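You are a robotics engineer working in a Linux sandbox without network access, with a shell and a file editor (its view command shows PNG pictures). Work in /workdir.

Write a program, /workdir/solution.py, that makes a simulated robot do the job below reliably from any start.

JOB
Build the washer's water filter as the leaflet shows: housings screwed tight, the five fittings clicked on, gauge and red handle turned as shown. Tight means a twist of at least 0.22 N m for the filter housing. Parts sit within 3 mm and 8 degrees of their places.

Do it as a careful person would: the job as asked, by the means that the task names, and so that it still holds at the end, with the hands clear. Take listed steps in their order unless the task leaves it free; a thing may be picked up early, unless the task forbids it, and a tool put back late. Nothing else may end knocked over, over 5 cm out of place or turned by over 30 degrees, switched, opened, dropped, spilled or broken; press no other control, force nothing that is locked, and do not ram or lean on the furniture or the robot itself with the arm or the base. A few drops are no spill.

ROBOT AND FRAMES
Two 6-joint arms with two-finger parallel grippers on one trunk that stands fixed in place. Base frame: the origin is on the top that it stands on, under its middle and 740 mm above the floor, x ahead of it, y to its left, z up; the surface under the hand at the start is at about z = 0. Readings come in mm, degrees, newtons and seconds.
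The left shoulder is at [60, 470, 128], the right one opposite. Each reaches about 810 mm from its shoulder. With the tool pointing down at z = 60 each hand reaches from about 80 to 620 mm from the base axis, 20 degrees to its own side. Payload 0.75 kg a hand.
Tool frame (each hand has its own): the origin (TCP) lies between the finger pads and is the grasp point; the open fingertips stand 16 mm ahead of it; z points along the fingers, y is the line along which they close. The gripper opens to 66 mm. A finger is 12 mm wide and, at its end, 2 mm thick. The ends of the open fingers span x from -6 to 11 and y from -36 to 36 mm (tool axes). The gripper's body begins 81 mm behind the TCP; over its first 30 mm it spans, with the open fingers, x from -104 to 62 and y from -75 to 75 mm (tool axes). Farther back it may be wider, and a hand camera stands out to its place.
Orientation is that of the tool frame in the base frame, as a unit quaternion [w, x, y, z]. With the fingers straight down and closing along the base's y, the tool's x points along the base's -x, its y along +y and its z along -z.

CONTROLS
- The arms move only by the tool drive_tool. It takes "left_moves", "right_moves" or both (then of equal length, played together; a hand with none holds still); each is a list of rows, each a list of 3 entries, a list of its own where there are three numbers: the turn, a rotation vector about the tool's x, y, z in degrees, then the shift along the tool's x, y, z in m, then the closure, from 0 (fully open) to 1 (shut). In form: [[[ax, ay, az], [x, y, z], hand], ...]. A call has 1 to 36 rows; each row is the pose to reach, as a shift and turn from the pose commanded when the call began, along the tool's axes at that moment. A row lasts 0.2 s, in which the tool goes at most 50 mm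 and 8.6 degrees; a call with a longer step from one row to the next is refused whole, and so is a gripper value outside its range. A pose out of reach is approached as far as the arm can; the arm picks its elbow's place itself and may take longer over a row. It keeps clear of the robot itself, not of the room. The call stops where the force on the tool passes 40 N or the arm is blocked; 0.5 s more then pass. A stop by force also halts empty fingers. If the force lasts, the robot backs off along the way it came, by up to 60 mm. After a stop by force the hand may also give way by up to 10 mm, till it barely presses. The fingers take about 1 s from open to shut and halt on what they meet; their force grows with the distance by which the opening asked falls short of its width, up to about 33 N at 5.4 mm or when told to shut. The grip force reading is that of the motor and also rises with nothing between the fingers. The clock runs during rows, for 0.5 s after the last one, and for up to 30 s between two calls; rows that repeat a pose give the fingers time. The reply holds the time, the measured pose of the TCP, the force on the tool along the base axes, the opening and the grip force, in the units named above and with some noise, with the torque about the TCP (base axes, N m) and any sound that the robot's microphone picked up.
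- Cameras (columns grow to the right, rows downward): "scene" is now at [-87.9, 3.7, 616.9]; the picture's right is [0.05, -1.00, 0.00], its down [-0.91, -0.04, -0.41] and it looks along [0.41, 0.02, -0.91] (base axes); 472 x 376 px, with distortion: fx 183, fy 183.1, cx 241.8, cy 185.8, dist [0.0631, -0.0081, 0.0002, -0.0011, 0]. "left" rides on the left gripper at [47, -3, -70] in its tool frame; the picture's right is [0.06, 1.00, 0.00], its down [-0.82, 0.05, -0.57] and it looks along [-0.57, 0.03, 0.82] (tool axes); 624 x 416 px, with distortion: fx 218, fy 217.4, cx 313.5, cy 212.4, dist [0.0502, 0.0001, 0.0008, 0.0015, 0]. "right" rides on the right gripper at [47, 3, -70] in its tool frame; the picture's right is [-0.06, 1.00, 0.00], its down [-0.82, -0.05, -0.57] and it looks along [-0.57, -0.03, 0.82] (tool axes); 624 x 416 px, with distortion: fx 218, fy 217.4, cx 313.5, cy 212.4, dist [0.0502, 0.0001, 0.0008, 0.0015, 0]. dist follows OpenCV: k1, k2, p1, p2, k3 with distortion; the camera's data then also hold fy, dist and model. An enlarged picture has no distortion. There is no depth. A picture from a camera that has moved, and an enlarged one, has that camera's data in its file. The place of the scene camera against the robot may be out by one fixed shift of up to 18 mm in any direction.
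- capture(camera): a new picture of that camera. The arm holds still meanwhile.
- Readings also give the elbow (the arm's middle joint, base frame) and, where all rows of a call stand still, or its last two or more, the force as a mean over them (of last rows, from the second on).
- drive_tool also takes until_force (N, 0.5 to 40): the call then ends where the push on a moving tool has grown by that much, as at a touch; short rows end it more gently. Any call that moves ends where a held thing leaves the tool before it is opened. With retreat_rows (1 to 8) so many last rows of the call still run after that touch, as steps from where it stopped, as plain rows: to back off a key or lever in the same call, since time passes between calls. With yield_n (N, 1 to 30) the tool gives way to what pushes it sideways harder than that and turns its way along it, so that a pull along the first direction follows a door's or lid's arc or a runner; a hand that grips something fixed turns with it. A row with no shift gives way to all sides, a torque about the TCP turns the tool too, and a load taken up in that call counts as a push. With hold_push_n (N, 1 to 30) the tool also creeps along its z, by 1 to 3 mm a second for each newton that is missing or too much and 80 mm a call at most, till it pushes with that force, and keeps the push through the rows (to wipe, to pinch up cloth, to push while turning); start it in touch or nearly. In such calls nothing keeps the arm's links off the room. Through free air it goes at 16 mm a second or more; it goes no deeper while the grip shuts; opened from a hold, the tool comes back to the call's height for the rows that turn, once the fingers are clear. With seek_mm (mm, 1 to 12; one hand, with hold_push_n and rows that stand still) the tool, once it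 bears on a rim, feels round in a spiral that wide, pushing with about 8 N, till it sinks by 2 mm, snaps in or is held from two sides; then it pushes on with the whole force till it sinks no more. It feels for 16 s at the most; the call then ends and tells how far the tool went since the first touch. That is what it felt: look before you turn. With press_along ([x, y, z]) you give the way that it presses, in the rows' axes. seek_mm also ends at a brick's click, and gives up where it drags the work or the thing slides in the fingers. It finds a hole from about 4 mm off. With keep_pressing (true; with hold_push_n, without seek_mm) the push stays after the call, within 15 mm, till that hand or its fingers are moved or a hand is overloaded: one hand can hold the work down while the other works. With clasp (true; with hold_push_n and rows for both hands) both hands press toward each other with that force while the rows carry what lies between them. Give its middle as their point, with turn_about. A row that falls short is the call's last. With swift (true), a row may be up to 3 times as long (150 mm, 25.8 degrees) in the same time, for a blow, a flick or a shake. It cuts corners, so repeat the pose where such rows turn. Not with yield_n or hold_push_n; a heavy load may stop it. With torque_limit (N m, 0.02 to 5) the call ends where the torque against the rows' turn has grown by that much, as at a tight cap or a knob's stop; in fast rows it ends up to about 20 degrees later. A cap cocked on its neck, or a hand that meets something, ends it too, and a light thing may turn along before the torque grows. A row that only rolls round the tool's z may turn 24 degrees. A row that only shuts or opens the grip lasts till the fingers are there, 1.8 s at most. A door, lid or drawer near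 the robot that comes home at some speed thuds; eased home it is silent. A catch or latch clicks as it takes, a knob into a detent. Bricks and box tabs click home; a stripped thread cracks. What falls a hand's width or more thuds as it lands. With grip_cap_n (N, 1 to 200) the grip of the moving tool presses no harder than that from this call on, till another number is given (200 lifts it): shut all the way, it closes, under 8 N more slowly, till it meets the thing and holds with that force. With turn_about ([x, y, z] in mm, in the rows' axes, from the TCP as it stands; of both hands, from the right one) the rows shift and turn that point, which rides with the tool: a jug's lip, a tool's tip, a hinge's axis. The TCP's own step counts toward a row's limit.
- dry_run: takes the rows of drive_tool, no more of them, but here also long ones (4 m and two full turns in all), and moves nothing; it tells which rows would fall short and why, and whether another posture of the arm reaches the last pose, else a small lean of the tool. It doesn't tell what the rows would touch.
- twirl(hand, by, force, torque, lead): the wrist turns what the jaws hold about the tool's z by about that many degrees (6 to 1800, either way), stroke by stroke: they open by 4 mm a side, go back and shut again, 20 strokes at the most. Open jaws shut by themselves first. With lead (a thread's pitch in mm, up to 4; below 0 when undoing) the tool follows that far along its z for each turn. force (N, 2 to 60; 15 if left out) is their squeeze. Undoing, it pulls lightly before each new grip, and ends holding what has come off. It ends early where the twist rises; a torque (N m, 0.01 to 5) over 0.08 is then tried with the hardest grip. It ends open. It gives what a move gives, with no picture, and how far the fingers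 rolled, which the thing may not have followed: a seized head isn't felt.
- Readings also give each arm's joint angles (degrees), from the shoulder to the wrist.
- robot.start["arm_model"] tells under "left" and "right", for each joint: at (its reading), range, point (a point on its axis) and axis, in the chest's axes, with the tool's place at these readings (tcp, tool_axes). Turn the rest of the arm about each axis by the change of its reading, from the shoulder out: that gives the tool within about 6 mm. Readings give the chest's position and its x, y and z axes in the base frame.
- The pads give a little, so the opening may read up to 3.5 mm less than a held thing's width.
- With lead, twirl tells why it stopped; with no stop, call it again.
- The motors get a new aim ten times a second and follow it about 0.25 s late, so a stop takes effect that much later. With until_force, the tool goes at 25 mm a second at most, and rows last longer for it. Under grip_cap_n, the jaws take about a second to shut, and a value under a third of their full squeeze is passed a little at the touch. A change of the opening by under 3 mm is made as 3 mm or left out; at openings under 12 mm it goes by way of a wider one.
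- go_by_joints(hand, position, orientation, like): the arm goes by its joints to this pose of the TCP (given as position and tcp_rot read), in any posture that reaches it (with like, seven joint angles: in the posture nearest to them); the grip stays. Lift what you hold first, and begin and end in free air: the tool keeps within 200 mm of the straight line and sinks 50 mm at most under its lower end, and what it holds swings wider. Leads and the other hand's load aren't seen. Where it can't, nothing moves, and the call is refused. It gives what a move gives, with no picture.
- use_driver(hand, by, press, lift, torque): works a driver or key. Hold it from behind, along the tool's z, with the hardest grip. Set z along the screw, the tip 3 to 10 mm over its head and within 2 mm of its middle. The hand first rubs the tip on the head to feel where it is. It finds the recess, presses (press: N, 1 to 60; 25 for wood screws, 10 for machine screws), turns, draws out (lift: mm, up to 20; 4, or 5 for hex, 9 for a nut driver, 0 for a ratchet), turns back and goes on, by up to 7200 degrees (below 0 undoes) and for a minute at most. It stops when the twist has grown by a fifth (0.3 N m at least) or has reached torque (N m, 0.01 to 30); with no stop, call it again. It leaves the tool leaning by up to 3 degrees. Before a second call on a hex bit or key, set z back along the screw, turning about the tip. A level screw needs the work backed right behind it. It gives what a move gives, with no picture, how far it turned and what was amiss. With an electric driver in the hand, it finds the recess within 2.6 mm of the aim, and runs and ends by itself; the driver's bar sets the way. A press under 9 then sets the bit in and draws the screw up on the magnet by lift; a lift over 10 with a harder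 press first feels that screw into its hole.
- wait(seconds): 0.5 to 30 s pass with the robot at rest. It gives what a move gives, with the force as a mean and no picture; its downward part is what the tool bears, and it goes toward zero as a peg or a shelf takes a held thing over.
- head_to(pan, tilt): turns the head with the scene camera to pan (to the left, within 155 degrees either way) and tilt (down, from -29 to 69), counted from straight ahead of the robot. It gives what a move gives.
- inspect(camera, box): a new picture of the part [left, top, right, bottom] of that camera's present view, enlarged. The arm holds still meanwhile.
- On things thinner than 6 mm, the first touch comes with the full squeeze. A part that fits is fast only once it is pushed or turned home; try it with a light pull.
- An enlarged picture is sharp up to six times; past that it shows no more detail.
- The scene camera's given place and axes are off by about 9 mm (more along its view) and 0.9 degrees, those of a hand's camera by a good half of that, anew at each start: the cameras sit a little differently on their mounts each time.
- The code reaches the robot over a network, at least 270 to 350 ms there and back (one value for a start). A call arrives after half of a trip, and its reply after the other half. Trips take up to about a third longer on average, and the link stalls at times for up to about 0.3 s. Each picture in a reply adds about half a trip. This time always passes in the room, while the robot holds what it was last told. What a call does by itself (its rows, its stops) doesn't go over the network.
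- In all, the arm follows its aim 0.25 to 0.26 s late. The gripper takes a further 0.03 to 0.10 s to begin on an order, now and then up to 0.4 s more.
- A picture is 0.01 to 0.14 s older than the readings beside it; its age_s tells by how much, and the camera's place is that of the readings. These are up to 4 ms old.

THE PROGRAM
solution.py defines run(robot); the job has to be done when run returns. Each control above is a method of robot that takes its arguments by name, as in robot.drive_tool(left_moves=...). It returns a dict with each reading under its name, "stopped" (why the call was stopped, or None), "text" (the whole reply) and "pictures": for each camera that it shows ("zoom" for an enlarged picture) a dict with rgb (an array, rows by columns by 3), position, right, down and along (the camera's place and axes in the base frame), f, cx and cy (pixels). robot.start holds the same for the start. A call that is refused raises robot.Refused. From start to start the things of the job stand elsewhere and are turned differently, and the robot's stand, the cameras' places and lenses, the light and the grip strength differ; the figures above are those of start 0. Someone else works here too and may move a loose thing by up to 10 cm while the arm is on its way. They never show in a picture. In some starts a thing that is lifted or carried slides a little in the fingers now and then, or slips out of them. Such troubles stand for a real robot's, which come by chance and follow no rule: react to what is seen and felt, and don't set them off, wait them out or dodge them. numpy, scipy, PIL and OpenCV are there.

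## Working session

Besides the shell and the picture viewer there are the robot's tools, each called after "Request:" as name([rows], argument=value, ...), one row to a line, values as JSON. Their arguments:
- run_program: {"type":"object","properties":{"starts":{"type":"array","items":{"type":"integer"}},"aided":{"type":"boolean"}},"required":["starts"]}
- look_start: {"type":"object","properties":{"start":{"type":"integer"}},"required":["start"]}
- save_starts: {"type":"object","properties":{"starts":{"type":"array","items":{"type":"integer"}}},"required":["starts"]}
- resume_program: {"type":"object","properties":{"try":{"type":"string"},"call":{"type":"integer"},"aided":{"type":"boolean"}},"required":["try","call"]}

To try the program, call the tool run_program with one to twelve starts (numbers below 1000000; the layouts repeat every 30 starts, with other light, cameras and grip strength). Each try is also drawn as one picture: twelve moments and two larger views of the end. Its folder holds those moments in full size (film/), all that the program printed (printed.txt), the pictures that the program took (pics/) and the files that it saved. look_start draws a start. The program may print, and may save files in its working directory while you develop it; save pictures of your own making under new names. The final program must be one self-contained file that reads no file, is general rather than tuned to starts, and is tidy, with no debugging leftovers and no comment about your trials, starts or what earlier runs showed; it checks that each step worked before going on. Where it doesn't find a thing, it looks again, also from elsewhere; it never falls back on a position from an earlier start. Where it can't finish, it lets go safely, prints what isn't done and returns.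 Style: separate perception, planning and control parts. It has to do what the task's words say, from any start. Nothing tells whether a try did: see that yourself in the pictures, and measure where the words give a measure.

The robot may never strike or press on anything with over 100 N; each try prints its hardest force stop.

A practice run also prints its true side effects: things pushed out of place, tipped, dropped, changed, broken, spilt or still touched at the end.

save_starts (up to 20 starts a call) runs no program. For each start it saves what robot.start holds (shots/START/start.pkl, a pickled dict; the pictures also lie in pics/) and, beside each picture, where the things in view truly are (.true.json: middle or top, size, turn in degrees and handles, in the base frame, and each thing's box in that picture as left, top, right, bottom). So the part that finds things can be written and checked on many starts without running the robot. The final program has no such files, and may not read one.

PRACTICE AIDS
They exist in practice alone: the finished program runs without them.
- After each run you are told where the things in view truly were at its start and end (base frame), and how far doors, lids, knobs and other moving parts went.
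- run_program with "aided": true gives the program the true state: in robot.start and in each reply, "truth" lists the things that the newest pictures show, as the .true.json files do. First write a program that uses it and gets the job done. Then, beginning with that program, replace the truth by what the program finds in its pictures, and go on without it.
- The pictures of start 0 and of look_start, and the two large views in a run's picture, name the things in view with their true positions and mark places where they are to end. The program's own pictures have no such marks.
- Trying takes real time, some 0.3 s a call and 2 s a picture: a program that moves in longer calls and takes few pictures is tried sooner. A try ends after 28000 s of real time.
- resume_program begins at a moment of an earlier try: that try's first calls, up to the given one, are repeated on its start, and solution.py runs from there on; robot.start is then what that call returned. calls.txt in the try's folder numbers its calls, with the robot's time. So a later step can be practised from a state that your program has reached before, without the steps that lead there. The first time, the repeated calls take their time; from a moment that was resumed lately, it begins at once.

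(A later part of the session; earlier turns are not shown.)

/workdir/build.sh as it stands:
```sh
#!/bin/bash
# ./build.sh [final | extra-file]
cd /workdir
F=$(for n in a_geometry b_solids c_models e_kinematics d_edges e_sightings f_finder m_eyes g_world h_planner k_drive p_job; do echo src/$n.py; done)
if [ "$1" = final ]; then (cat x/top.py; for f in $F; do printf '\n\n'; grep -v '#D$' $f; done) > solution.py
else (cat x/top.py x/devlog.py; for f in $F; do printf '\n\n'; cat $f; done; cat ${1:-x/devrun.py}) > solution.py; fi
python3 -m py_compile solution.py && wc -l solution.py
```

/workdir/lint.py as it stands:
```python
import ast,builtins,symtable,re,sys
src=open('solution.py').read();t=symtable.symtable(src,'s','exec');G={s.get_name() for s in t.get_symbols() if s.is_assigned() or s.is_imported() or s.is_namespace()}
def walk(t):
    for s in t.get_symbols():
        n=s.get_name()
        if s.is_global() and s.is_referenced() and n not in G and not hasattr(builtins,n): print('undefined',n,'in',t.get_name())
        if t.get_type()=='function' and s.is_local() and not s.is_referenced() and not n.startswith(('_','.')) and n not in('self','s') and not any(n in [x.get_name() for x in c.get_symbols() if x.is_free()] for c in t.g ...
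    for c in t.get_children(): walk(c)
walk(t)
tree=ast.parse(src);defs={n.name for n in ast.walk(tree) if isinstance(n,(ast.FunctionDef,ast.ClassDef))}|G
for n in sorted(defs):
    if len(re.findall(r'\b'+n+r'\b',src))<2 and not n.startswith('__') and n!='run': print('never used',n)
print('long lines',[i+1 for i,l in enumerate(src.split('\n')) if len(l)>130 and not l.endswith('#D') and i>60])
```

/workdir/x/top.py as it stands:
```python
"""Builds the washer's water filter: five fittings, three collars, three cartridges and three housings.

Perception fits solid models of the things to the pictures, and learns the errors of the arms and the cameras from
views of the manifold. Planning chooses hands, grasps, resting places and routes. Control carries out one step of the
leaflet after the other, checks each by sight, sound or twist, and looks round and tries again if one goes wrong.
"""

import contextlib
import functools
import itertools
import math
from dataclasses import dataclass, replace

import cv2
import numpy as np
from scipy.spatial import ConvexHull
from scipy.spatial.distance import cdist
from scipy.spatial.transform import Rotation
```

```bash
cd /workdir && cat src/p_job.py
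```

```text
# ======================================================================================
# Control: taking, putting down and mounting the parts
# ======================================================================================

TIGHT_TWIST, ROLL_FRICTION = 0.36, 0.07     # N m, as the motors tell them
NUDGE = (1.0, 1.0, 0.4)                     # how far work on the manifold may shift and turn it


@dataclass
class Hold:
    """A part in a hand, with its pose in the tool's frame."""
    hand: Hand
    part: Part
    grasp: Grasp
    held: np.ndarray

    def pose(self):
        return self.hand.pose() @ self.held

    def body(self):
        return self.part.kind.solids, self.pose()

    def slipped(self):
        return self.hand.reading("width") < min(self.grasp.width / 2, 8)

    def actual_grasp(self):
        return replace(self.grasp, tool=inverse(self.held))


class Builder:
    def __init__(self, robot):
        self.link = Link(robot)
        self.calibration = Calibration(robot.start)
        self.world = World(self.calibration, self.reaches)
        self.hands = {name: Hand(self.link, self.calibration, name) for name in HANDS}
        self.eyes = Eyes(self.link, self.world, self.hands)
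        self.hold = None
        DEV.attach(self)  #D

    # ---------------------------------------------------------------- getting about

    def room(self, hand):
        other = next(other for other in self.hands.values() if other is not hand)
        bodies = self.world.things() + self.world.fixtures() + arm_bodies(other.arm, other.joints(), OPEN_WIDTH)
        return Room(hand.arm, bodies)

    def travel(self, hand, T):
        load = apply(self.hold.held, self.hold.part.kind.skin) if self.hold else None
        opening = max(hand.opening, hand.reading("width"))
        hand.follow(self.room(hand).route(hand.joints(), hand.goal(T), opening, load))

    def rest_pose(self, hand):
        side = np.sign(hand.arm.shoulder[1])
        return pose((230, side * 520, 300), tool_axes(side * 15))

    def park(self, *hands):
        for hand in hands:
            if np.linalg.norm((hand.pose() - self.rest_pose(hand))[:3, 3]) > 40:
                self.travel(hand, self.rest_pose(hand))

    def use(self, name):
        self.park(*[hand for hand in self.hands.values() if hand.name != name])
        return self.hands[name]

    def reaches(self, name, T):
        return (self.hands[name] if self.hold else self.use(name)).reaches(T)

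    # ---------------------------------------------------------------- getting to know the table

    def viewpoint(self, hand, spot, back, turn, tilt, height):
        """A pose that looks at a spot from the hand's own side, moved towards the shoulder till it is free."""
        room, home = self.room(hand), unit((hand.arm.shoulder - spot) * [1, 1, 0])
        axes = tool_axes(heading(-home) + np.sign(hand.arm.shoulder[1]) * turn, tilt)
        for further, higher in itertools.product(range(0, 200, 20), (0, 40)):
            T = pose(spot + home * (back + further) + UP * (height + higher), axes)
            q = hand.arm.joints(T)
            if hand.arm.slack(q) > 8 and min(room.gaps(q, OPEN_WIDTH)) > 25:
                return T

    def calibrate(self, hand):
        """Look at the manifold from six sides, which shows the arm's errors."""
        looks = ((110, 0, 0, 190), (110, -80, 0, 150), (60, 80, 0, 150),
                 (40, 0, 25, 150), (120, 30, -25, 170), (170, -30, 15, 150))
        for look in looks:
            T = self.viewpoint(hand, self.world.manifold()[:3, 3], *look)
            if T is not None:
                self.travel(hand, T)
                view = self.eyes.view(hand.name)
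                self.eyes.sight_fingers(hand.name, view)
                self.eyes.sight_manifold(hand.name, view)
        self.calibration.refit()
        self.park(hand)

    def prepare(self):
        eyes = self.eyes
        for hand in self.hands.values():
            hand.resync()
            hand.follow([hand.goal(self.rest_pose(hand))])
        for pan, tilt in ((0, 61), (15, 69), (-15, 50)):
            self.link.call("head_to", pan=pan, tilt=tilt)
            table = eyes.table_view()
            if eyes.find_manifold("scene", table, 4.0):
                break
        else:
            raise Trouble("the manifold is not to be seen")
        eyes.find_furniture(table, 4.0)
        eyes.survey(table, 3.0)
        for hand in self.hands.values():
            self.calibrate(hand)
        for part in self.world.parts:
            part.pose = None
        eyes.sight_manifold("scene", table)
        eyes.find_furniture(table, 1.0)
        eyes.survey(table)
        DEV.note("state", self.calibration.state)  #D
        for kind in SEARCH_ORDER:
            self.hunt(kind, everywhere=True)

    def resurvey(self):
        self.park(*self.hands.values())
        table = self.eyes.table_view()
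        self.calibration.loosen((2, 2, 1))
        self.eyes.sight_manifold("scene", table)
        self.eyes.survey(table)

    def hunt(self, kind, everywhere=False):
        """Search for a missing part with the hand cameras from all sides, first where it was lost."""
        missing, spots = len(self.world.missing(kind)), [self.world.lost_at[kind]] if kind in self.world.lost_at else []
        if everywhere:
            spots.append(self.world.manifold()[:3, 3])
            spots += [np.array([x, side * y, 0]) for side in (-1, 1) for x, y in ((450, 130), (420, 420), (60, 180))]
        for spot, (turn, leaning) in itertools.product(spots, ((0, False), (110, False), (-110, False), (30, True))):
            if len(self.world.missing(kind)) < max(missing, 1):
                return
            hand = self.use("left" if spot[1] > 0 else "right")
            T = self.viewpoint(hand, spot, 0, turn, 0, 200)
            if T is not None:
                hand.opening = OPEN_WIDTH
                self.travel(hand, T)
                self.eyes.find_parts(hand.name, self.eyes.view(hand.name), leaning=leaning)
        if everywhere:
            self.eyes.vain_searches.append(kind)

    # ---------------------------------------------------------------- taking and putting down

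    def take(self, move):
        """Pick a part up; gives False if it has to be planned anew because the part has moved."""
        hand, part, grasp, kind = self.use(move.hand), move.part, move.grasp, move.part.kind
        (away, distance), posture = approach(kind, part.pose, grasp), posture_of(part.pose)

        def above(height):
            return shifted(part.pose @ grasp.tool, away * height)

        hand.opening = grasp.opening()
        self.travel(hand, above(distance))
        if not self.eyes.sight_part(hand.name, part):
            if posture_of(part.pose) != posture:        # one of two looks was wrong, so the next is from elsewhere
                self.world.setbacks.append((hand.name, hand.pose()))
            return False
        hand.line(above(distance - 15))
        hand.line(above(14))
        if not self.eyes.sight_part(hand.name, part, closely=True):
            hand.line(shifted(hand.pose(), away * (distance - 14)))
            return False
        self.pick(hand, part, grasp)
        return True

    def pick(self, hand, part, grasp):
        """From just above a part, close in on it, grip it and lift it."""
        away, distance = approach(part.kind, part.pose, grasp)
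        T = part.pose @ grasp.tool
        hand.settle(shifted(T, 7 * away), T, 1.5)
        free = hand.reading("wrist_force")[2]
        hand.advance(T)
        if hand.reading("wrist_force")[2] > free + 6:       # a fingertip bears on something
            hand.line(shifted(hand.pose(), 1.5 * UP))
        width = hand.grip(0.0)
        DEV.status(hand, "  gripped")  #D
        if not max(grasp.width - 4.5, 1.5) < width < grasp.width + 3:
            raise Trouble(f"the fingers closed to {width} mm on the {part.kind.name}")
        held = inverse(hand.pose()) @ part.pose
        held[1, 3] -= apply(held, apply(grasp.tool, PAD))[1]
        self.hold, part.pose, part.turned = Hold(hand, part, grasp, held), None, 0.0
        hand.line(shifted(hand.pose(), away * distance))
        self.check_hold()

    def check_hold(self, view=None):
        hold = self.hold
        hand, kind = hold.hand, hold.part.kind
        if hold.slipped():
            raise Trouble(f"the {kind.name} has slipped out of the fingers")
        hold.held = self.eyes.sight_held(hand.name, view or self.eyes.view(hand.name), kind, hold.held)

    def let_go(self, opening, away, distance):
        hand, self.hold = self.hold.hand, None
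        hand.withdraw(opening, away * distance)

    def resting_place(self, postures, at, aside):
        """Where the held part is to rest, and its pose as it is let go, which differs if it hangs askew."""
        hold = self.hold
        hand, kind = hold.hand, hold.part.kind
        planner, grasps = Planner(self.world, hold.part, at), (hold.actual_grasp(), hold.grasp)
        for where, posture, grasp in itertools.product((aside, hand.arm.shoulder), postures, grasps):
            rest = planner.put_down(hand.name, grasp, posture, where)[1]
            if rest is None:
                continue
            hanging = rest @ grasp.tool @ hold.held
            settles = posture == LYING or angle_between(hanging[:3, 2], rest[:3, 2]) < 6
            for release in [rest] + [shifted(hanging, UP * max(0.0, -kind.lowest(hanging)))] * int(settles):
                q = hand.arm.joints(release @ inverse(hold.held))
                if q is not None and min(planner.rooms[hand.name].gaps(q, hold.grasp.opening())) > -3:
                    return rest, release
        raise Trouble(f"there is no room to put the {kind.name} down")

    def put_down(self, postures, at, aside=None):
        hold = self.hold
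        hand, part = hold.hand, hold.part
        rest, release = self.resting_place(postures, at, aside)
        away, distance = approach(part.kind, rest, hold.grasp)

        def above(height):
            return shifted(release @ inverse(hold.held), UP * height)

        DEV.note("  put down at", rest[:3, 3], posture_of(rest), difference(release, rest))  #D
        self.travel(hand, above(distance))
        hand.line(above(20))
        self.check_hold()
        hand.settle(above(7), above(0), 2.5)
        for height in (0.5, -1.5, -3.5, -5.5, -7.5):
            hand.advance(above(height))
            DEV.status(hand, f"    lowered {height} {(hand.pose() - above(0))[:3, 3]}")  #D
            if (hand.pose() - above(height))[2, 3] > 2.0:
                break
        else:
            hand.touch_down()
        part.pose = shifted(rest, (hold.pose() - release)[:3, 3] * [1, 1, 0])
        self.let_go(hold.grasp.opening(), away, distance)
        self.eyes.sight_part(hand.name, part)

    def lower(self, hold):
        """Bring a held part straight down onto whatever is below it."""
        hand, room, load = hold.hand, self.room(hold.hand), apply(hold.held, hold.part.kind.skin)

        def is_free(depth):
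            q = hand.arm.joints(shifted(hand.pose(), -UP * depth))
            return q is not None and min(room.gaps(q, hand.reading("width"), load)) > 4

        hand.touch_down(max(itertools.takewhile(is_free, range(0, 400, 4)), default=0))

    # ---------------------------------------------------------------- mounting

    def press_down(self, hand, part, tool_at, height_now, end, entry, most):
        """Go down to the end, a fitting till it snaps, with no more force than it takes and with little before
        the entry is passed, steering against any drift. Gives the height reached."""
        heard, push, drift, height = len(self.link.sounds), 0.0, np.zeros(3), height_now()
        end -= 3.0 if part.kind in FITTINGS else 0.5
        for _ in range(40):
            try:
                hand.advance(shifted(tool_at(max(height - 3.5, end - 0.5)), -drift), push)
            except Halted:
                if height > entry - 2.5:
                    raise
            before, height = height, min(height, height_now())
            DEV.status(hand, f"    push {push} height {height:.1f} off {(hand.pose() - tool_at(height))[:2, 3]}")  #D
            if "snap" in " ".join(self.link.sounds[heard:]):
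                part.snapped = True
                return end
            entered, stuck, force = height < entry - 2.5, before - height < 1.0, hand.reading("wrist_force")
            off = (hand.pose() - tool_at(height))[:3, 3] * [1, 1, 0]
            drift = np.clip(drift + 0.7 * entered * (off - np.clip(off, -0.7, 0.7)), -4, 4)
            push += 4.0 * stuck
            strained = force[2] > min(most + 8, 36) or self.hold and np.linalg.norm(force) > 34
            at_end = height < end + 2 * (part.kind in CARTRIDGES and stuck and push > 16)
            if at_end or push > (most if entered else 5.0) or strained and stuck or not hand.in_step:
                break
        if part.kind in CARTRIDGES and hand.in_step:        # it would keep any lean that the push has given it
            hand.centre(tool_at(height_now()), 6.0)
        return height

    def line_up(self, seat, height, offset=(0, 0)):
        """Bring the held part over its seat by sight; gives the tool's pose at any height, and the present height."""
        hold = self.hold
        hand, kind = hold.hand, hold.part.kind

        def tool_at(z):
            return M @ pose((*(seat[:2, 3] + offset), z), seat[:3, :3]) @ inverse(hold.held)

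        for _ in range(4):
            view = self.eyes.view(hand.name)
            M = self.eyes.sight_manifold(hand.name, view, [hold.body()])
            if M is None:
                raise Trouble("the manifold is not where it was")
            self.check_hold(view)
            miss = difference(hold.pose(), tool_at(height) @ hold.held)
            DEV.note("    miss", miss)  #D
            if np.linalg.norm(miss[:2]) > 25 or angle_between(hold.held[:3, 2], inverse(hold.grasp.tool)[:3, 2]) > 20:
                raise Trouble(f"the {kind.name} can't be lined up with its seat")
            if np.linalg.norm(miss[:2]) < 2.5 and miss[2] < 9 and np.linalg.norm(miss[3:]) < 2.5:
                break
            hand.line(tool_at(height + 5))
        hand.settle(tool_at(height), tool_at(height - 15))
        return tool_at, lambda: (inverse(M) @ hold.pose())[2, 3]

    def mount(self, at):
        """Set the held part on its seat and push it as far as the grip allows."""
        hold = self.hold
        hand, part, kind = hold.hand, hold.part, hold.part.kind
        cost, seat = Planner(self.world, part, at).seating(hand.name, hold.grasp)
        if cost == np.inf:
            raise Trouble(f"the hand can't reach the seat of the {kind.name}")
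        over = self.world.manifold() @ shifted(seat, UP * (kind.entry - kind.home + (14 if kind is HOUSING else 22)))
        self.travel(hand, over @ inverse(hold.held))
        entry, end, most = kind.entry, kind.home, 24.0
        if kind is COLLAR:
            entry, end, most = CUP_TOP + 1, CUP_TOP - 2.5, 4.0
        if kind is HOUSING:
            tool_at, _ = self.line_up(seat, entry + 6)
            hand.line(tool_at(CUP_TOP + 10))
            entry, end, most = CUP_TOP, THREAD_TOP, 5.0
        for offset in ((0, 0), (0, 0), (1, 0), (-1, 0), (0, 1), (0, -1)):
            tool_at, height_now = self.line_up(seat, entry + 4, offset)
            part.felt = self.press_down(hand, part, tool_at, height_now, end, entry, most)
            if part.felt < entry - 2.5:
                break
            hand.line(tool_at(entry + 9))
        else:
            raise Trouble(f"the {kind.name} does not go onto its seat")
        part.seat = seat
        self.calibration.loosen(NUDGE)
        self.let_go(14.0 if kind is COLLAR else hold.grasp.opening(), UP, 32)

    def press_home(self, hand, part, rise, most):
        """Press on the top of a mounted part with the fingertips."""
        kind, M = part.kind, self.world.manifold()
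        axes = tool_axes(heading(hand.pose()[:3, 1]) - 90)

        def tool_at(z):
            return pose(apply(M, (*part.seat[:2, 3], z + kind.height)) - axes @ (3.6, 0, FINGERTIP), axes)

        start = max(kind.entry - kind.height if kind is COLLAR else 0, kind.home + max(rise, 0)) + 5
        hand.line(tool_at(start + 12))
        hand.grip(kind.press)
        hand.settle(tool_at(start), tool_at(start - 15))
        self.calibration.loosen(NUDGE)
        part.felt = self.press_down(hand, part, tool_at, lambda: start + (hand.pose() - tool_at(start))[2, 3],
                                    kind.home, np.inf, most)
        hand.withdraw(kind.press, (tool_at(start + 18) - hand.pose())[:3, 3])
        hand.grip(OPEN_WIDTH)

    def level_collar(self, part, T):
        """Press a collar that hangs at T down by its high side; if that side lies on the rim, set it on anew."""
        at, uphill = tuple(part.seat[:2, 3]), unit(UP - T[2, 2] * T[:3, 2])
        hand = self.hover(part, (heading(uphill) + 90, heading(uphill) - 90))
        wall = apply(T, UP * COLLAR.height / 2) + 25 * uphill
        if wall[2] < CUP_TOP + 2:
            return self.press_home(hand, part, T[2, 3] - COLLAR.home, 12.0)
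        across = hand.pose()[:3, 1]
        grasp = grasp_at(COLLAR, heading(across) - 90, side=-np.sign(across @ uphill))
        part.seat, part.pose = None, pose(wall - 25 * unit(uphill * [1, 1, 0]) - UP * COLLAR.height / 2)
        hand.opening = 13.0
        hand.line(shifted(part.pose @ grasp.tool, UP * 18))
        self.pick(hand, part, grasp)
        self.mount(at)

    def hover(self, part, yaws=SPINS):
        """Bring the best hand above a mounted part, with one of these headings."""
        planner = Planner(self.world, part, tuple(part.seat[:2, 3]))
        name = min(HANDS, key=lambda name: planner.access(name, yaws)[0])
        cost, T = planner.access(name, yaws)
        if cost == np.inf:
            raise Trouble(f"neither hand gets above the {part.kind.name}")
        hand = self.use(name)
        hand.opening = OPEN_WIDTH
        self.travel(hand, T)
        return hand

    def hand_above(self, part):
        spot = (self.world.manifold() @ part.seat)[:2, 3]
        near = [hand for hand in self.hands.values() if np.linalg.norm(hand.pose()[:2, 3] - spot) < 45]
        return near[0] if near else self.hover(part)

    def finish(self, part):
        """See that a mounted part is home, and help it there."""
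        kind, at = part.kind, tuple(part.seat[:2, 3])
        for attempt in range(5):
            hand = self.hand_above(part)
            offset = self.eyes.sight_seated(hand.name, part)
            if part.snapped:
                return
            if offset is None:
                hand = self.hover(part, heading(hand.pose()[:3, 1]) - 90 + np.arange(60, 301, 15))
                offset = self.eyes.sight_seated(hand.name, part)
            if offset is None:
                self.world.lose(part, hand.pose()[:3, 3])
                raise Trouble(f"the {kind.name} is not on its seat")
            T = nudged(self.world.manifold() @ part.seat, offset)
            if kind is HOUSING:
                return self.screw(hand, part)
            down = offset[2] < 1.0 + 0.4 * attempt and part.felt < kind.home + (2.0 + 0.4 * attempt if attempt else 0)
            if kind is COLLAR and offset[2] < 3.0 or kind in CARTRIDGES and down:
                return
            if kind is COLLAR:
                self.level_collar(part, T)
            elif kind in HEADED and abs(offset[5]) > 6:
                part.pose, part.seat = T, None
                self.install(kind, at)
            else:
                self.press_home(hand, part, offset[2], min(36.0 + 16 * attempt, 68.0))
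        raise Trouble(f"the {kind.name} does not go home")

    # ---------------------------------------------------------------- screwing

    def screw(self, hand, part):
        """Turn a housing in strokes until it is tight, and see that it has gone down all the way."""
        for _ in range(14):
            tight = self.stroke(hand, part)
            self.calibration.loosen(NUDGE)
            if tight:
                offset = self.eyes.sight_seated(hand.name, part)
                if offset is None or offset[2] < 2.5:
                    return
                raise Trouble("the housing has jammed on its thread")
        raise Trouble("the housing does not get tight")

    def stroke(self, hand, part):
        """Grip the housing and roll the wrist as far as there is room, near the thread's end in small steps.
        Gives whether the twist has risen to that of a tight housing."""
        sense, M = hand.arm.sense, self.world.manifold()

        def tool_at(roll, rise=0.0):
            mouth = np.interp(part.turned, (0, THREAD_TURN), (THREAD_TOP, HOUSING.home))
            q = hand.arm.joints(pose(apply(M, (*part.seat[:2, 3], mouth + 79 + rise)), tool_axes(0)))
            return hand.arm.tool([*q[:5], sense * roll])

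        def is_free(roll):
            return min(room.gaps(hand.arm.joints(tool_at(roll)), OPEN_WIDTH)) > 3

        room = Room(hand.arm, self.world.things(without=part) + self.world.fixtures())
        first, last = longest_run(range(-155, 156, 10), is_free)
        if last - first < 40:
            raise Trouble("there is no room to turn the housing")
        hand.opening = OPEN_WIDTH
        for roll in range(first, last - 39, 40):            # the stroke begins where the manifold shows
            self.travel(hand, tool_at(roll, 34))
            seen = self.eyes.sight_manifold(hand.name, self.eyes.view(hand.name))
            if seen is not None:
                break
        else:
            raise Trouble("the manifold is not where it was")
        M = seen
        hand.line(tool_at(roll, 8))
        hand.settle(tool_at(roll, 4), tool_at(roll, -4))
        hand.advance(tool_at(roll))
        if abs(hand.grip(0.0) - HOUSING.width) > 4:
            raise Trouble("the housing is not between the fingers")
        hand.way[5], twist = sense, 0.0
        while roll < last and twist < TIGHT_TWIST:
            remaining = THREAD_TURN - 10 - part.turned
            step = 1.0 if twist > 0.12 else float(np.clip(remaining, 2.0 if remaining > -50 else 4.0, 80.0))
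            step = min(step, last - roll)
            roll, part.turned = roll + step, part.turned + step
            hand.advance(tool_at(roll), 8.0)
            twist = hand.reading("wrist_torque")[2] - ROLL_FRICTION
            DEV.status(hand, f"    turned {part.turned} lag {roll - sense * hand.arm.joints(hand.pose())[5]:.1f} off {(hand.pose() - tool_at(roll))[:3, 3]}")  #D
        hand.withdraw(OPEN_WIDTH, UP * 34)
        return twist >= TIGHT_TWIST

    # ---------------------------------------------------------------- the job

    def clear_hand(self, hand, gently):
        """Leave whatever a hand was doing, with its fingers empty and clear."""
        hold = self.hold if self.hold and self.hold.hand is hand else None
        if hold and hold.slipped():
            self.world.lose(hold.part, hand.pose()[:3, 3])
            self.world.adopt(hold.part, hold.pose())
            hold = self.hold = None
        if hold and not gently:
            self.lower(hold)
            self.world.lose(hold.part, hand.pose()[:3, 3])
            hold = self.hold = None
        if not hold and hand.opening < hand.reading("width") - 1:
            hand.grip(min(OPEN_WIDTH, hand.reading("width") + 16))
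        if not hand.in_step or hand.pose()[2, 3] < 200:
            hand.back_off(50)
        if hold:
            self.put_down((UPRIGHT, LYING), None, hand.arm.shoulder)

    def recover(self):
        """Get both hands empty and out of the way, and look at the table afresh."""
        self.world.setbacks += [(hand.name, hand.pose()) for hand in self.hands.values()]
        for attempt in range(4):
            try:
                for hand in self.hands.values():
                    self.clear_hand(hand, gently=attempt < 2)
                self.resurvey()
                for kind in list(self.world.lost_at):
                    self.hunt(kind)
                return
            except Exception as trouble:
                print(f"While clearing the hands: {trouble}")
                DEV.note("TROUBLE in recover", trouble if isinstance(trouble, Trouble) else traceback.format_exc())  #D

    def install(self, kind, at):
        """Bring a loose part onto its seat, by as many moves as it takes."""
        for _ in range(12):
            if self.world.missing(kind) == self.world.loose(kind):
                self.hunt(kind, everywhere=True)
            for part in self.world.loose(kind):
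                if part.pose is not None:
                    self.world.adopt(part, part.pose)
            if self.world.mounted(kind, at):
                return self.world.mounted(kind, at)
            move = plan_move(self.world, kind, at)
            DEV.note(f" move {move.part.kind.name} {move.hand} lean {move.grasp.lean} cost {move.cost:.1f} -> {move.posture}")  #D
            if not self.take(move):
                continue
            if move.posture is None:
                self.mount(at)
                return move.part
            self.put_down([move.posture], at if move.aside is None else None, move.aside)
        raise Trouble(f"the {kind.name} does not get to its seat")

    def attempt(self, task, action):
        """Try an action up to four times, clearing up after each failure; gives whether it is done."""
        for _ in range(4):
            try:
                action()
                return True
            except Exception as trouble:
                print(f"{task}: {trouble}")
                DEV.note("TROUBLE", trouble if isinstance(trouble, Trouble) else traceback.format_exc())  #D
                self.recover()
        return False

    def complete(self, kind, at):
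        DEV.note(f"== {kind.name} {at}")  #D
        return self.attempt(kind.name, lambda: self.finish(self.world.mounted(kind, at) or self.install(kind, at)))

    def build(self):
        """Work through the leaflet, leaving open any cup that lacks a part; gives the steps not done."""
        if not self.attempt("looking round", self.prepare):
            return STEPS
        undone = []
        for stage in STAGES:
            blocked = [step for step in stage if any(step[1] == at for _, at in undone)]
            failed = [step for step in stage if step not in blocked and not self.complete(*step)]
            undone += blocked + [step for step in failed if not self.complete(*step)]
        self.attempt("clearing the hands", lambda: self.park(*self.hands.values()))
        return undone


def run(robot):
    undone = Builder(robot).build()
    print("Not done: " + ", ".join(kind.name for kind, _ in undone) if undone else "The water filter is built.")
```

```bash
cd /workdir && ./build.sh final && grep -nE "DEV|#D|open\(|pickle|truth" solution.py; python3 lint.py | grep -v unused; cp solution.py v/final_d.py; cp -r src src_b044; md5sum solution.py; diff v/final_c.py v/final_d.py
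```

```text
2407 solution.py
long lines []
140a4146cb49219bde80ba03040982b3  solution.py
318a319,320
> GLARING_GAUGE = replace(GAUGE, solids=[Tube(12.3, 0, 19.1, (96, 70, 19), (200, 205, 140), 6.2, (170, 140, 60)),
>                                        GAUGE.solids[1], Tube(18.9, 19.1, 20.2, shade(WHITE, 1.12))])
978,979c980,984
<     hub = middles[view.sample(pixels(middles + disc))[..., 0].mean(1).argmin()]
<     light = view.sample(pixels(hub + spokes))[..., 0]
---
>     colours = view.sample(pixels(middles + disc)).mean(1)
>     hub = colours[:, 0].argmin()
>     if colours[hub, 2] > 0.5 * colours[hub, 0] + 5:         # brass: this is the gauge's back
>         return None
>     light = view.sample(pixels(middles[hub] + spokes))[..., 0]
1149c1154,1156
<         guesses = [before]
---
>         guesses = [(kind, before)]
>         if kind is GAUGE and posture_of(before) == INVERTED:        # its back may mirror a lamp
>             guesses.append((GLARING_GAUGE, before))
1151c1158
<             guesses.append(before @ pose(UP * kind.height, rotation([0, 180, 0])))
---
>             guesses.append((kind, before @ pose(UP * kind.height, rotation([0, 180, 0]))))
1154,1155c1161,1162
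<             guesses.append(resting(kind, TIPPED[kind], spot, heading(before[:3, 2]) + 90))
<         finds = [scan.refine(kind, T, 2.5) if closely else scan.around(kind, T) for T in guesses]
---
>             guesses.append((kind, resting(kind, TIPPED[kind], spot, heading(before[:3, 2]) + 90)))
>         finds = [scan.refine(*guess, 2.5) if closely else scan.around(*guess) for guess in guesses]
1850,1851c1857,1858
<     def touch_down(self):
<         """Go straight down until something is touched."""
---
>     def touch_down(self, free=0.0):
>         """Go straight down through the free room, and on until something is touched."""
1854c1861,1863
<             self.rows(self.vertical(-min(self.pose()[2, 3], 400)), until_force=8)
---
>             if free:
>                 self.rows(self.vertical(-free))
>             self.rows(self.vertical(-40), until_force=8)
2003c2012
<         away, distance = approach(kind, part.pose, grasp)
---
>         (away, distance), posture = approach(kind, part.pose, grasp), posture_of(part.pose)
2010a2020,2021
>             if posture_of(part.pose) != posture:        # one of two looks was wrong, so the next is from elsewhere
>                 self.world.setbacks.append((hand.name, hand.pose()))
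2048a2060,2076
>     def resting_place(self, postures, at, aside):
>         """Where the held part is to rest, and its pose as it is let go, which differs if it hangs askew."""
>         hold = self.hold
>         hand, kind = hold.hand, hold.part.kind
>         planner, grasps = Planner(self.world, hold.part, at), (hold.actual_grasp(), hold.grasp)
>         for where, posture, grasp in itertools.product((aside, hand.arm.shoulder), postures, grasps):
>             rest = planner.put_down(hand.name, grasp, posture, where)[1]
>             if rest is None:
>                 continue
>             hanging = rest @ grasp.tool @ hold.held
>             settles = posture == LYING or angle_between(hanging[:3, 2], rest[:3, 2]) < 6
>             for release in [rest] + [shifted(hanging, UP * max(0.0, -kind.lowest(hanging)))] * int(settles):
>                 q = hand.arm.joints(release @ inverse(hold.held))
>                 if q is not None and min(planner.rooms[hand.name].gaps(q, hold.grasp.opening())) > -3:
>                     return rest, release
>         raise Trouble(f"there is no room to put the {kind.name} down")
> 
2052,2062c2080
<         planner = Planner(self.world, part, at)
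< 
<         def is_clear(T):    # also as the part really sits in the fingers
<             q = None if T is None else hand.arm.joints(T @ inverse(hold.held))
<             return q is not None and min(planner.rooms[hand.name].gaps(q, hold.grasp.opening())) > -3
< 
<         wishes = [(grasp, posture, where) for where in (aside, hand.arm.shoulder) for posture in postures
<                   for grasp in (hold.actual_grasp(), hold.grasp)]
<         rest = next(filter(is_clear, (planner.put_down(hand.name, *wish)[1] for wish in wishes)), None)
<         if rest is None:
<             raise Trouble(f"there is no room to put the {part.kind.name} down")
---
>         rest, release = self.resting_place(postures, at, aside)
2066c2084
<             return shifted(rest @ inverse(hold.held), UP * height)
---
>             return shifted(release @ inverse(hold.held), UP * height)
2078c2096
<         part.pose = shifted(rest, (hold.pose() - rest)[:3, 3] * [1, 1, 0])
---
>         part.pose = shifted(rest, (hold.pose() - release)[:3, 3] * [1, 1, 0])
2081a2100,2109
>     def lower(self, hold):
>         """Bring a held part straight down onto whatever is below it."""
>         hand, room, load = hold.hand, self.room(hold.hand), apply(hold.held, hold.part.kind.skin)
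> 
>         def is_free(depth):
>             q = hand.arm.joints(shifted(hand.pose(), -UP * depth))
>             return q is not None and min(room.gaps(q, hand.reading("width"), load)) > 4
> 
>         hand.touch_down(max(itertools.takewhile(is_free, range(0, 400, 4)), default=0))
> 
2307c2335
<             hand.touch_down()
---
>             self.lower(hold)
```

```bash
cd /workdir && cat src/k_drive.py; cat t29.py
```

```text
# ======================================================================================
# Control: moving one hand accurately with soft, sticky joints
# ======================================================================================

JOINT_STIFFNESS = np.array([43.0, 265.0, 227.0, 10.0, 37.0, 12.0])      # N m per radian


def joint_sag(q):
    """How far beyond its command each joint hangs, in the middle of its friction band."""
    return gravity_load(q) * [0, 1.27, 0.35, 0.6, 0.4, 0]


def joint_friction(q):
    """Half the width of each joint's friction band."""
    return np.array([0.2, 0.35, 0.55, 0.12, 0.25, 0.3]) + np.abs(gravity_load(q)) * [0, 0.65, 0, 0, 0, 0]


class Halted(Trouble):
    """The robot ended a move early."""


class Link:
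    """The connection to the robot, with its latest readings and the sounds heard."""

    def __init__(self, robot):
        self.robot, self.readings, self.sounds = robot, robot.start, []

    def call(self, control, **arguments):
        try:
            reply = getattr(self.robot, control)(**arguments)
        except self.robot.Refused as refusal:
            raise Trouble(f"{control} was refused: {refusal}") from None
        if "left_position" in reply:
            self.readings = reply
        if reply.get("heard"):
            self.sounds.append(str(reply["heard"]))
        DEV.record(control, arguments, reply)  #D
        return reply


class Hand:
    """Drives one arm in true poses: the calibration, the joints' sag and their friction are allowed for."""

    def __init__(self, link, calibration, name):
        self.link, self.calibration, self.name = link, calibration, name
        self.arm = calibration.arms[name]
        self.command, self.opening, self.in_step = self.joints(), OPEN_WIDTH, False
        self.way, self.trim = np.zeros(6), np.zeros(6)

    def reading(self, key):
        return self.link.readings[f"{self.name}_{key}"]

    def joints(self):
        q = self.arm.joints(tool_reading(self.link.readings, self.name))
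        return np.delete(self.reading("joint angles"), 2) if q is None else q

    def pose(self):
        return self.calibration.true_tool(self.name, tool_reading(self.link.readings, self.name))

    def goal(self, T):
        q = self.calibration.read_joints(self.name, T)
        if self.arm.slack(q) < -6:
            raise Trouble("a pose is out of reach")
        return q

    def moves(self, steps):
        """The rows for steps [shift, turn] from the commanded pose, along the tool's axes."""
        closure = 1 - self.opening / OPEN_WIDTH
        return {self.name + "_moves": [[step[3:].tolist(), (step[:3] / 1000).tolist(), closure] for step in steps]}

    def reaches(self, T):
        """Ask the robot whether it would let the hand get to a pose and a little beyond."""
        q = self.calibration.read_joints(self.name, shifted(T, -3 * UP)) + [0, 0, 1, 0, 0, 0]
        path = [*np.linspace(self.command, high_posture(q), 17)[1:], *np.linspace(high_posture(q), q, 13)[1:]]
        steps = [np.zeros(6)]
        for q in path:
            step = difference(self.arm.tool(q), self.arm.tool(self.command))
            twin = step - np.concatenate([np.zeros(3), 360 * unit(step[3:])])
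            steps.append(min(step, twin, key=lambda option: np.linalg.norm(option - steps[-1])))
        return "fall short" not in self.link.call("dry_run", **self.moves(steps[1:]))["text"]

    def rows(self, steps, **options):
        reply = self.link.call("drive_tool", **self.moves(steps), **options)
        if reply["stopped"] or "out of reach" in reply["text"]:
            self.command, self.in_step = self.joints(), False
            raise Halted(reply["stopped"] or "a pose was out of reach")

    def send(self, corners, stride=35.0, turn=8.0):
        """Play joint commands from the present one through the corners, in steps that fit into rows."""
        commands = [self.command]
        for corner in corners:
            count = 1
            while True:
                line = np.linspace(commands[-1], corner, count + 1)
                poses = [self.arm.tool(q) for q in line]
                moves = np.array([difference(b, a) for a, b in zip(poses, poses[1:])]).reshape(-1, 2, 3)
                excess = (np.linalg.norm(moves, axis=2) / [stride, turn]).max()
                if excess <= 1:
                    break
                count = max(count + 1, int(count * excess))
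            commands += list(line[1:])
        size = min(36, int(165 / turn))
        for first in range(1, len(commands), size):
            chunk, origin = commands[first:first + size], self.arm.tool(self.command)
            self.rows([difference(self.arm.tool(q), origin) for q in chunk])
            self.command = chunk[-1]

    def resync(self):
        """Make the robot's commanded pose known again; the hand must be in free air."""
        command = self.joints() - joint_sag(self.joints())
        T = self.arm.tool(command)
        x, y, z, w = Rotation.from_matrix(T[:3, :3]).as_quat()
        self.link.call("go_by_joints", hand=self.name, position=T[:3, 3].tolist(), orientation=[w, x, y, z],
                       like=np.insert(command, 2, 0.0).tolist())
        self.command, self.in_step = command, True

    def aim(self, q):
        """The command that holds the joints at q, each at the point of moving on in its way."""
        return q - joint_sag(q) + self.way * joint_friction(q) + self.trim

    def head_for(self, travel):
        self.way, self.trim = np.sign(travel) * (np.abs(travel) > 0.1), np.zeros(6)

    def follow(self, corners):
        """Pass through corners in joint space, pausing at each so that it isn't cut."""
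        commands = []
        for before, q in zip([self.joints()] + corners, corners):
            self.head_for(q - before)
            commands += [self.aim(before), self.aim(q), self.aim(q)]
        self.send(commands[:-1])
        if corners and np.abs(self.joints() - corners[-1]).max() > 4:
            self.in_step = False
            raise Trouble("the arm did not arrive")

    def line(self, T, stride=12.0):
        """Go straight to a pose nearby."""
        start = self.pose()
        step = difference(T, start)
        shares = np.linspace(0, 1, 2 + int(np.linalg.norm(step[:3]) / stride))
        path = [self.goal(nudged(start, share * step)) for share in shares]
        commands = []
        for before, q in zip(path, path[1:]):
            self.head_for((q - before) * len(path))
            commands += [self.aim(q)] if commands else [self.aim(before), self.aim(q)]
        self.send(commands)

    def settle(self, T, onward, tolerance=0.7):
        """Come to rest just at T, each joint arriving in the way in which it goes on towards the onward pose."""
        goal = self.goal(T)
        travel = (self.goal(onward) - goal) / np.linalg.norm((onward - T)[:3, 3])
        self.way, self.trim = np.where(travel < 0, -1.0, 1.0), np.zeros(6)
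        run_up = self.way * np.maximum(5 * np.abs(travel), [0.3, 0.4, 0.5, 0.5, 0.5, 0.7])
        for _ in range(5):
            end = self.aim(goal)
            back = end - run_up - 2 * self.way * joint_friction(goal)
            self.send([back, back, end - run_up, end - run_up / 2, end])
            miss = goal - self.joints()
            error = (self.pose() - T)[:3, 3]
            DEV.note("      settle", error, miss)  #D
            if np.linalg.norm(error * [1, 1, 0.3]) < tolerance and np.abs(miss).max() < 1.0:
                break
            self.trim += 0.5 * np.clip(miss, -1.5, 1.5)

    def advance(self, T, push=0.0, stride=3.0):
        """Go on from where the hand settled, pressing down with so many newtons where it is held up."""
        q = self.goal(T)
        torques = np.degrees(self.arm.jacobian(q)[2]) * -push / 1000
        self.send([self.aim(q) + np.degrees(torques / JOINT_STIFFNESS)], stride)

    def centre(self, T, push):
        """Undo a sideways drift from T, all the while pressing down with so many newtons."""
        goal = self.goal(T)
        self.head_for(goal - self.joints())
        for _ in range(4):
            self.advance(T, push)
            DEV.status(self, f"    centred {(self.pose() - T)[:3, 3]}")  #D
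            if np.linalg.norm((self.pose() - T)[:2, 3]) < 0.6:
                break
            self.trim += 0.5 * np.clip(goal - self.joints(), -1.5, 1.5)

    def grip(self, opening):
        self.opening = opening
        self.send([self.command])
        return self.reading("width")

    def withdraw(self, opening, offset):
        """Stop pressing, set the fingers and move away."""
        if self.in_step:
            self.head_for(np.zeros(6))
            self.send([self.aim(self.joints())])
        if opening != self.opening:
            self.grip(opening)
        if self.in_step:
            self.line(shifted(self.pose(), offset))
        else:
            self.back_off(np.linalg.norm(offset))

    def vertical(self, height):
        up = self.pose()[:3, :3].T @ UP
        return [np.concatenate([up * z, np.zeros(3)]) for z in np.linspace(0, height, 2 + int(abs(height) / 12))[1:]]

    def back_off(self, height):
        """Rise without knowing the commanded pose."""
        with contextlib.suppress(Halted):
            self.rows(self.vertical(height))
        self.resync()

    def touch_down(self, free=0.0):
        """Go straight down through the free room, and on until something is touched."""
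        self.in_step = False
        with contextlib.suppress(Halted):
            if free:
                self.rows(self.vertical(-free))
            self.rows(self.vertical(-40), until_force=8)
# t29.py: jolts at the thread's end against the state of the cartridge and the collar under the housing
from rp import *
import glob
rows=[]
for f in sorted(glob.glob('/workdir/runs/0[234]*_start*/log.txt')):
    try: calls,snaps=pickle.load(open(f[:-3]+'pkl','rb'))
    except Exception: continue
    txt=open(f).read();slips=txt.count('held thing left')
    for blk in re.split(r'\n(?= *\d+ == )',txt):
        m=re.match(r' *(\d+) == housing \((\S+), (\S+)\)',blk)
        if not m: continue
        at=np.array([float(m[2]),float(m[3])]);n0=int(m[1]);st=[]
        for l in blk.split('\n'):
            q=re.search(r'turned ([\d.]+) lag (\S+) off \[(.*?)\] F \[(.*?)\] Tz (\S+) w (\S+)',l)
            if q: st.append((float(q[1]),float(q[2]),np.array(q[3].split(),float),np.array(q[4].split(','),float),float(q[5]),int(l.split()[0]),float(q[6])))
        if not st: continue
        pairs=[(a,b) for a,b in zip(st,st[1:]) if b[5]==a[5]+1]
        j=max([np.linalg.norm(b[2]-a[2]) for a,b in pairs if 0<b[0]-a[0]<=4]+[0]);dw=max([abs(b[6]-a[6]) for a,b in pairs if b[0]-a[0]>4]+[0]);dws=max([abs(b[6]-a[6]) for a,b in pairs if b[0]-a[0]<=4]+[0])
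        if 'passed its limit' in blk: j=9
        car=col=None;mani=None
        for k in range(st[0][5],max(n0-600,0),-1):
            tr=calls[k-1][2].get('truth') or []
            mm=[t for t in tr if t['name']=='filter manifold']
            if not mm: continue
            M=inverse(pose((*mm[0]['centre'][:2],0),rot_z(mm[0]['yaw'])))
            for t in tr:
                d=apply(M,t['centre'])[:2]-at
                if np.linalg.norm(d)<8 and 'cartridge' in t['name'] and car is None and t['centre'][2]<90: car=(np.linalg.norm(d).round(1),t['centre'][2],t['tilt'],t['foot_top_z'])
                if np.linalg.norm(d)<8 and 'collar' in t['name'] and col is None: col=(np.linalg.norm(d).round(1),t['centre'][2],t['tilt'],t['foot_top_z'])
            if car and col: break
        end=[s for s in st if 1060<s[0]<=1080]
        rows.append((round(j,2),f[14:-8],at[0],st[-1][0],slips,round(dw,1),round(dws,1),car,col,np.mean([s[2] for s in end],0).round(1) if end else None,np.mean([s[3][2] for s in end]).round(1) if end else None))
rows.sort(key=lambda r:-r[0]);pickle.dump(rows,open('v/jolts.pkl','wb'))
for r in rows[:26]: print(*[str(x).replace('np.float64','') for x in r])
print(len(rows))
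for name,g in (('jolt',[r for r in rows if r[0]>0.8]),('calm',[r for r in rows if r[0]<=0.8])):
    g=[r for r in g if r[7] and r[8] and r[9] is not None]
    print(name,len(g),'turned',np.median([r[3] for r in g]),'slip runs',np.mean([r[4]>0 for r in g]).round(2),'dw long',np.mean([r[5] for r in g]).round(2),'car',np.mean([r[7][:3] for r in g],0),'col',np.mean([r[8][:2] for r in g],0),'off',np.mean([np.linalg.norm(r[9][:2]) for r in g]).round(2),np.mean([r[9][2] for r in g]).round(2),'Fz',np.mean([r[10] for r in g]).round(1))
```

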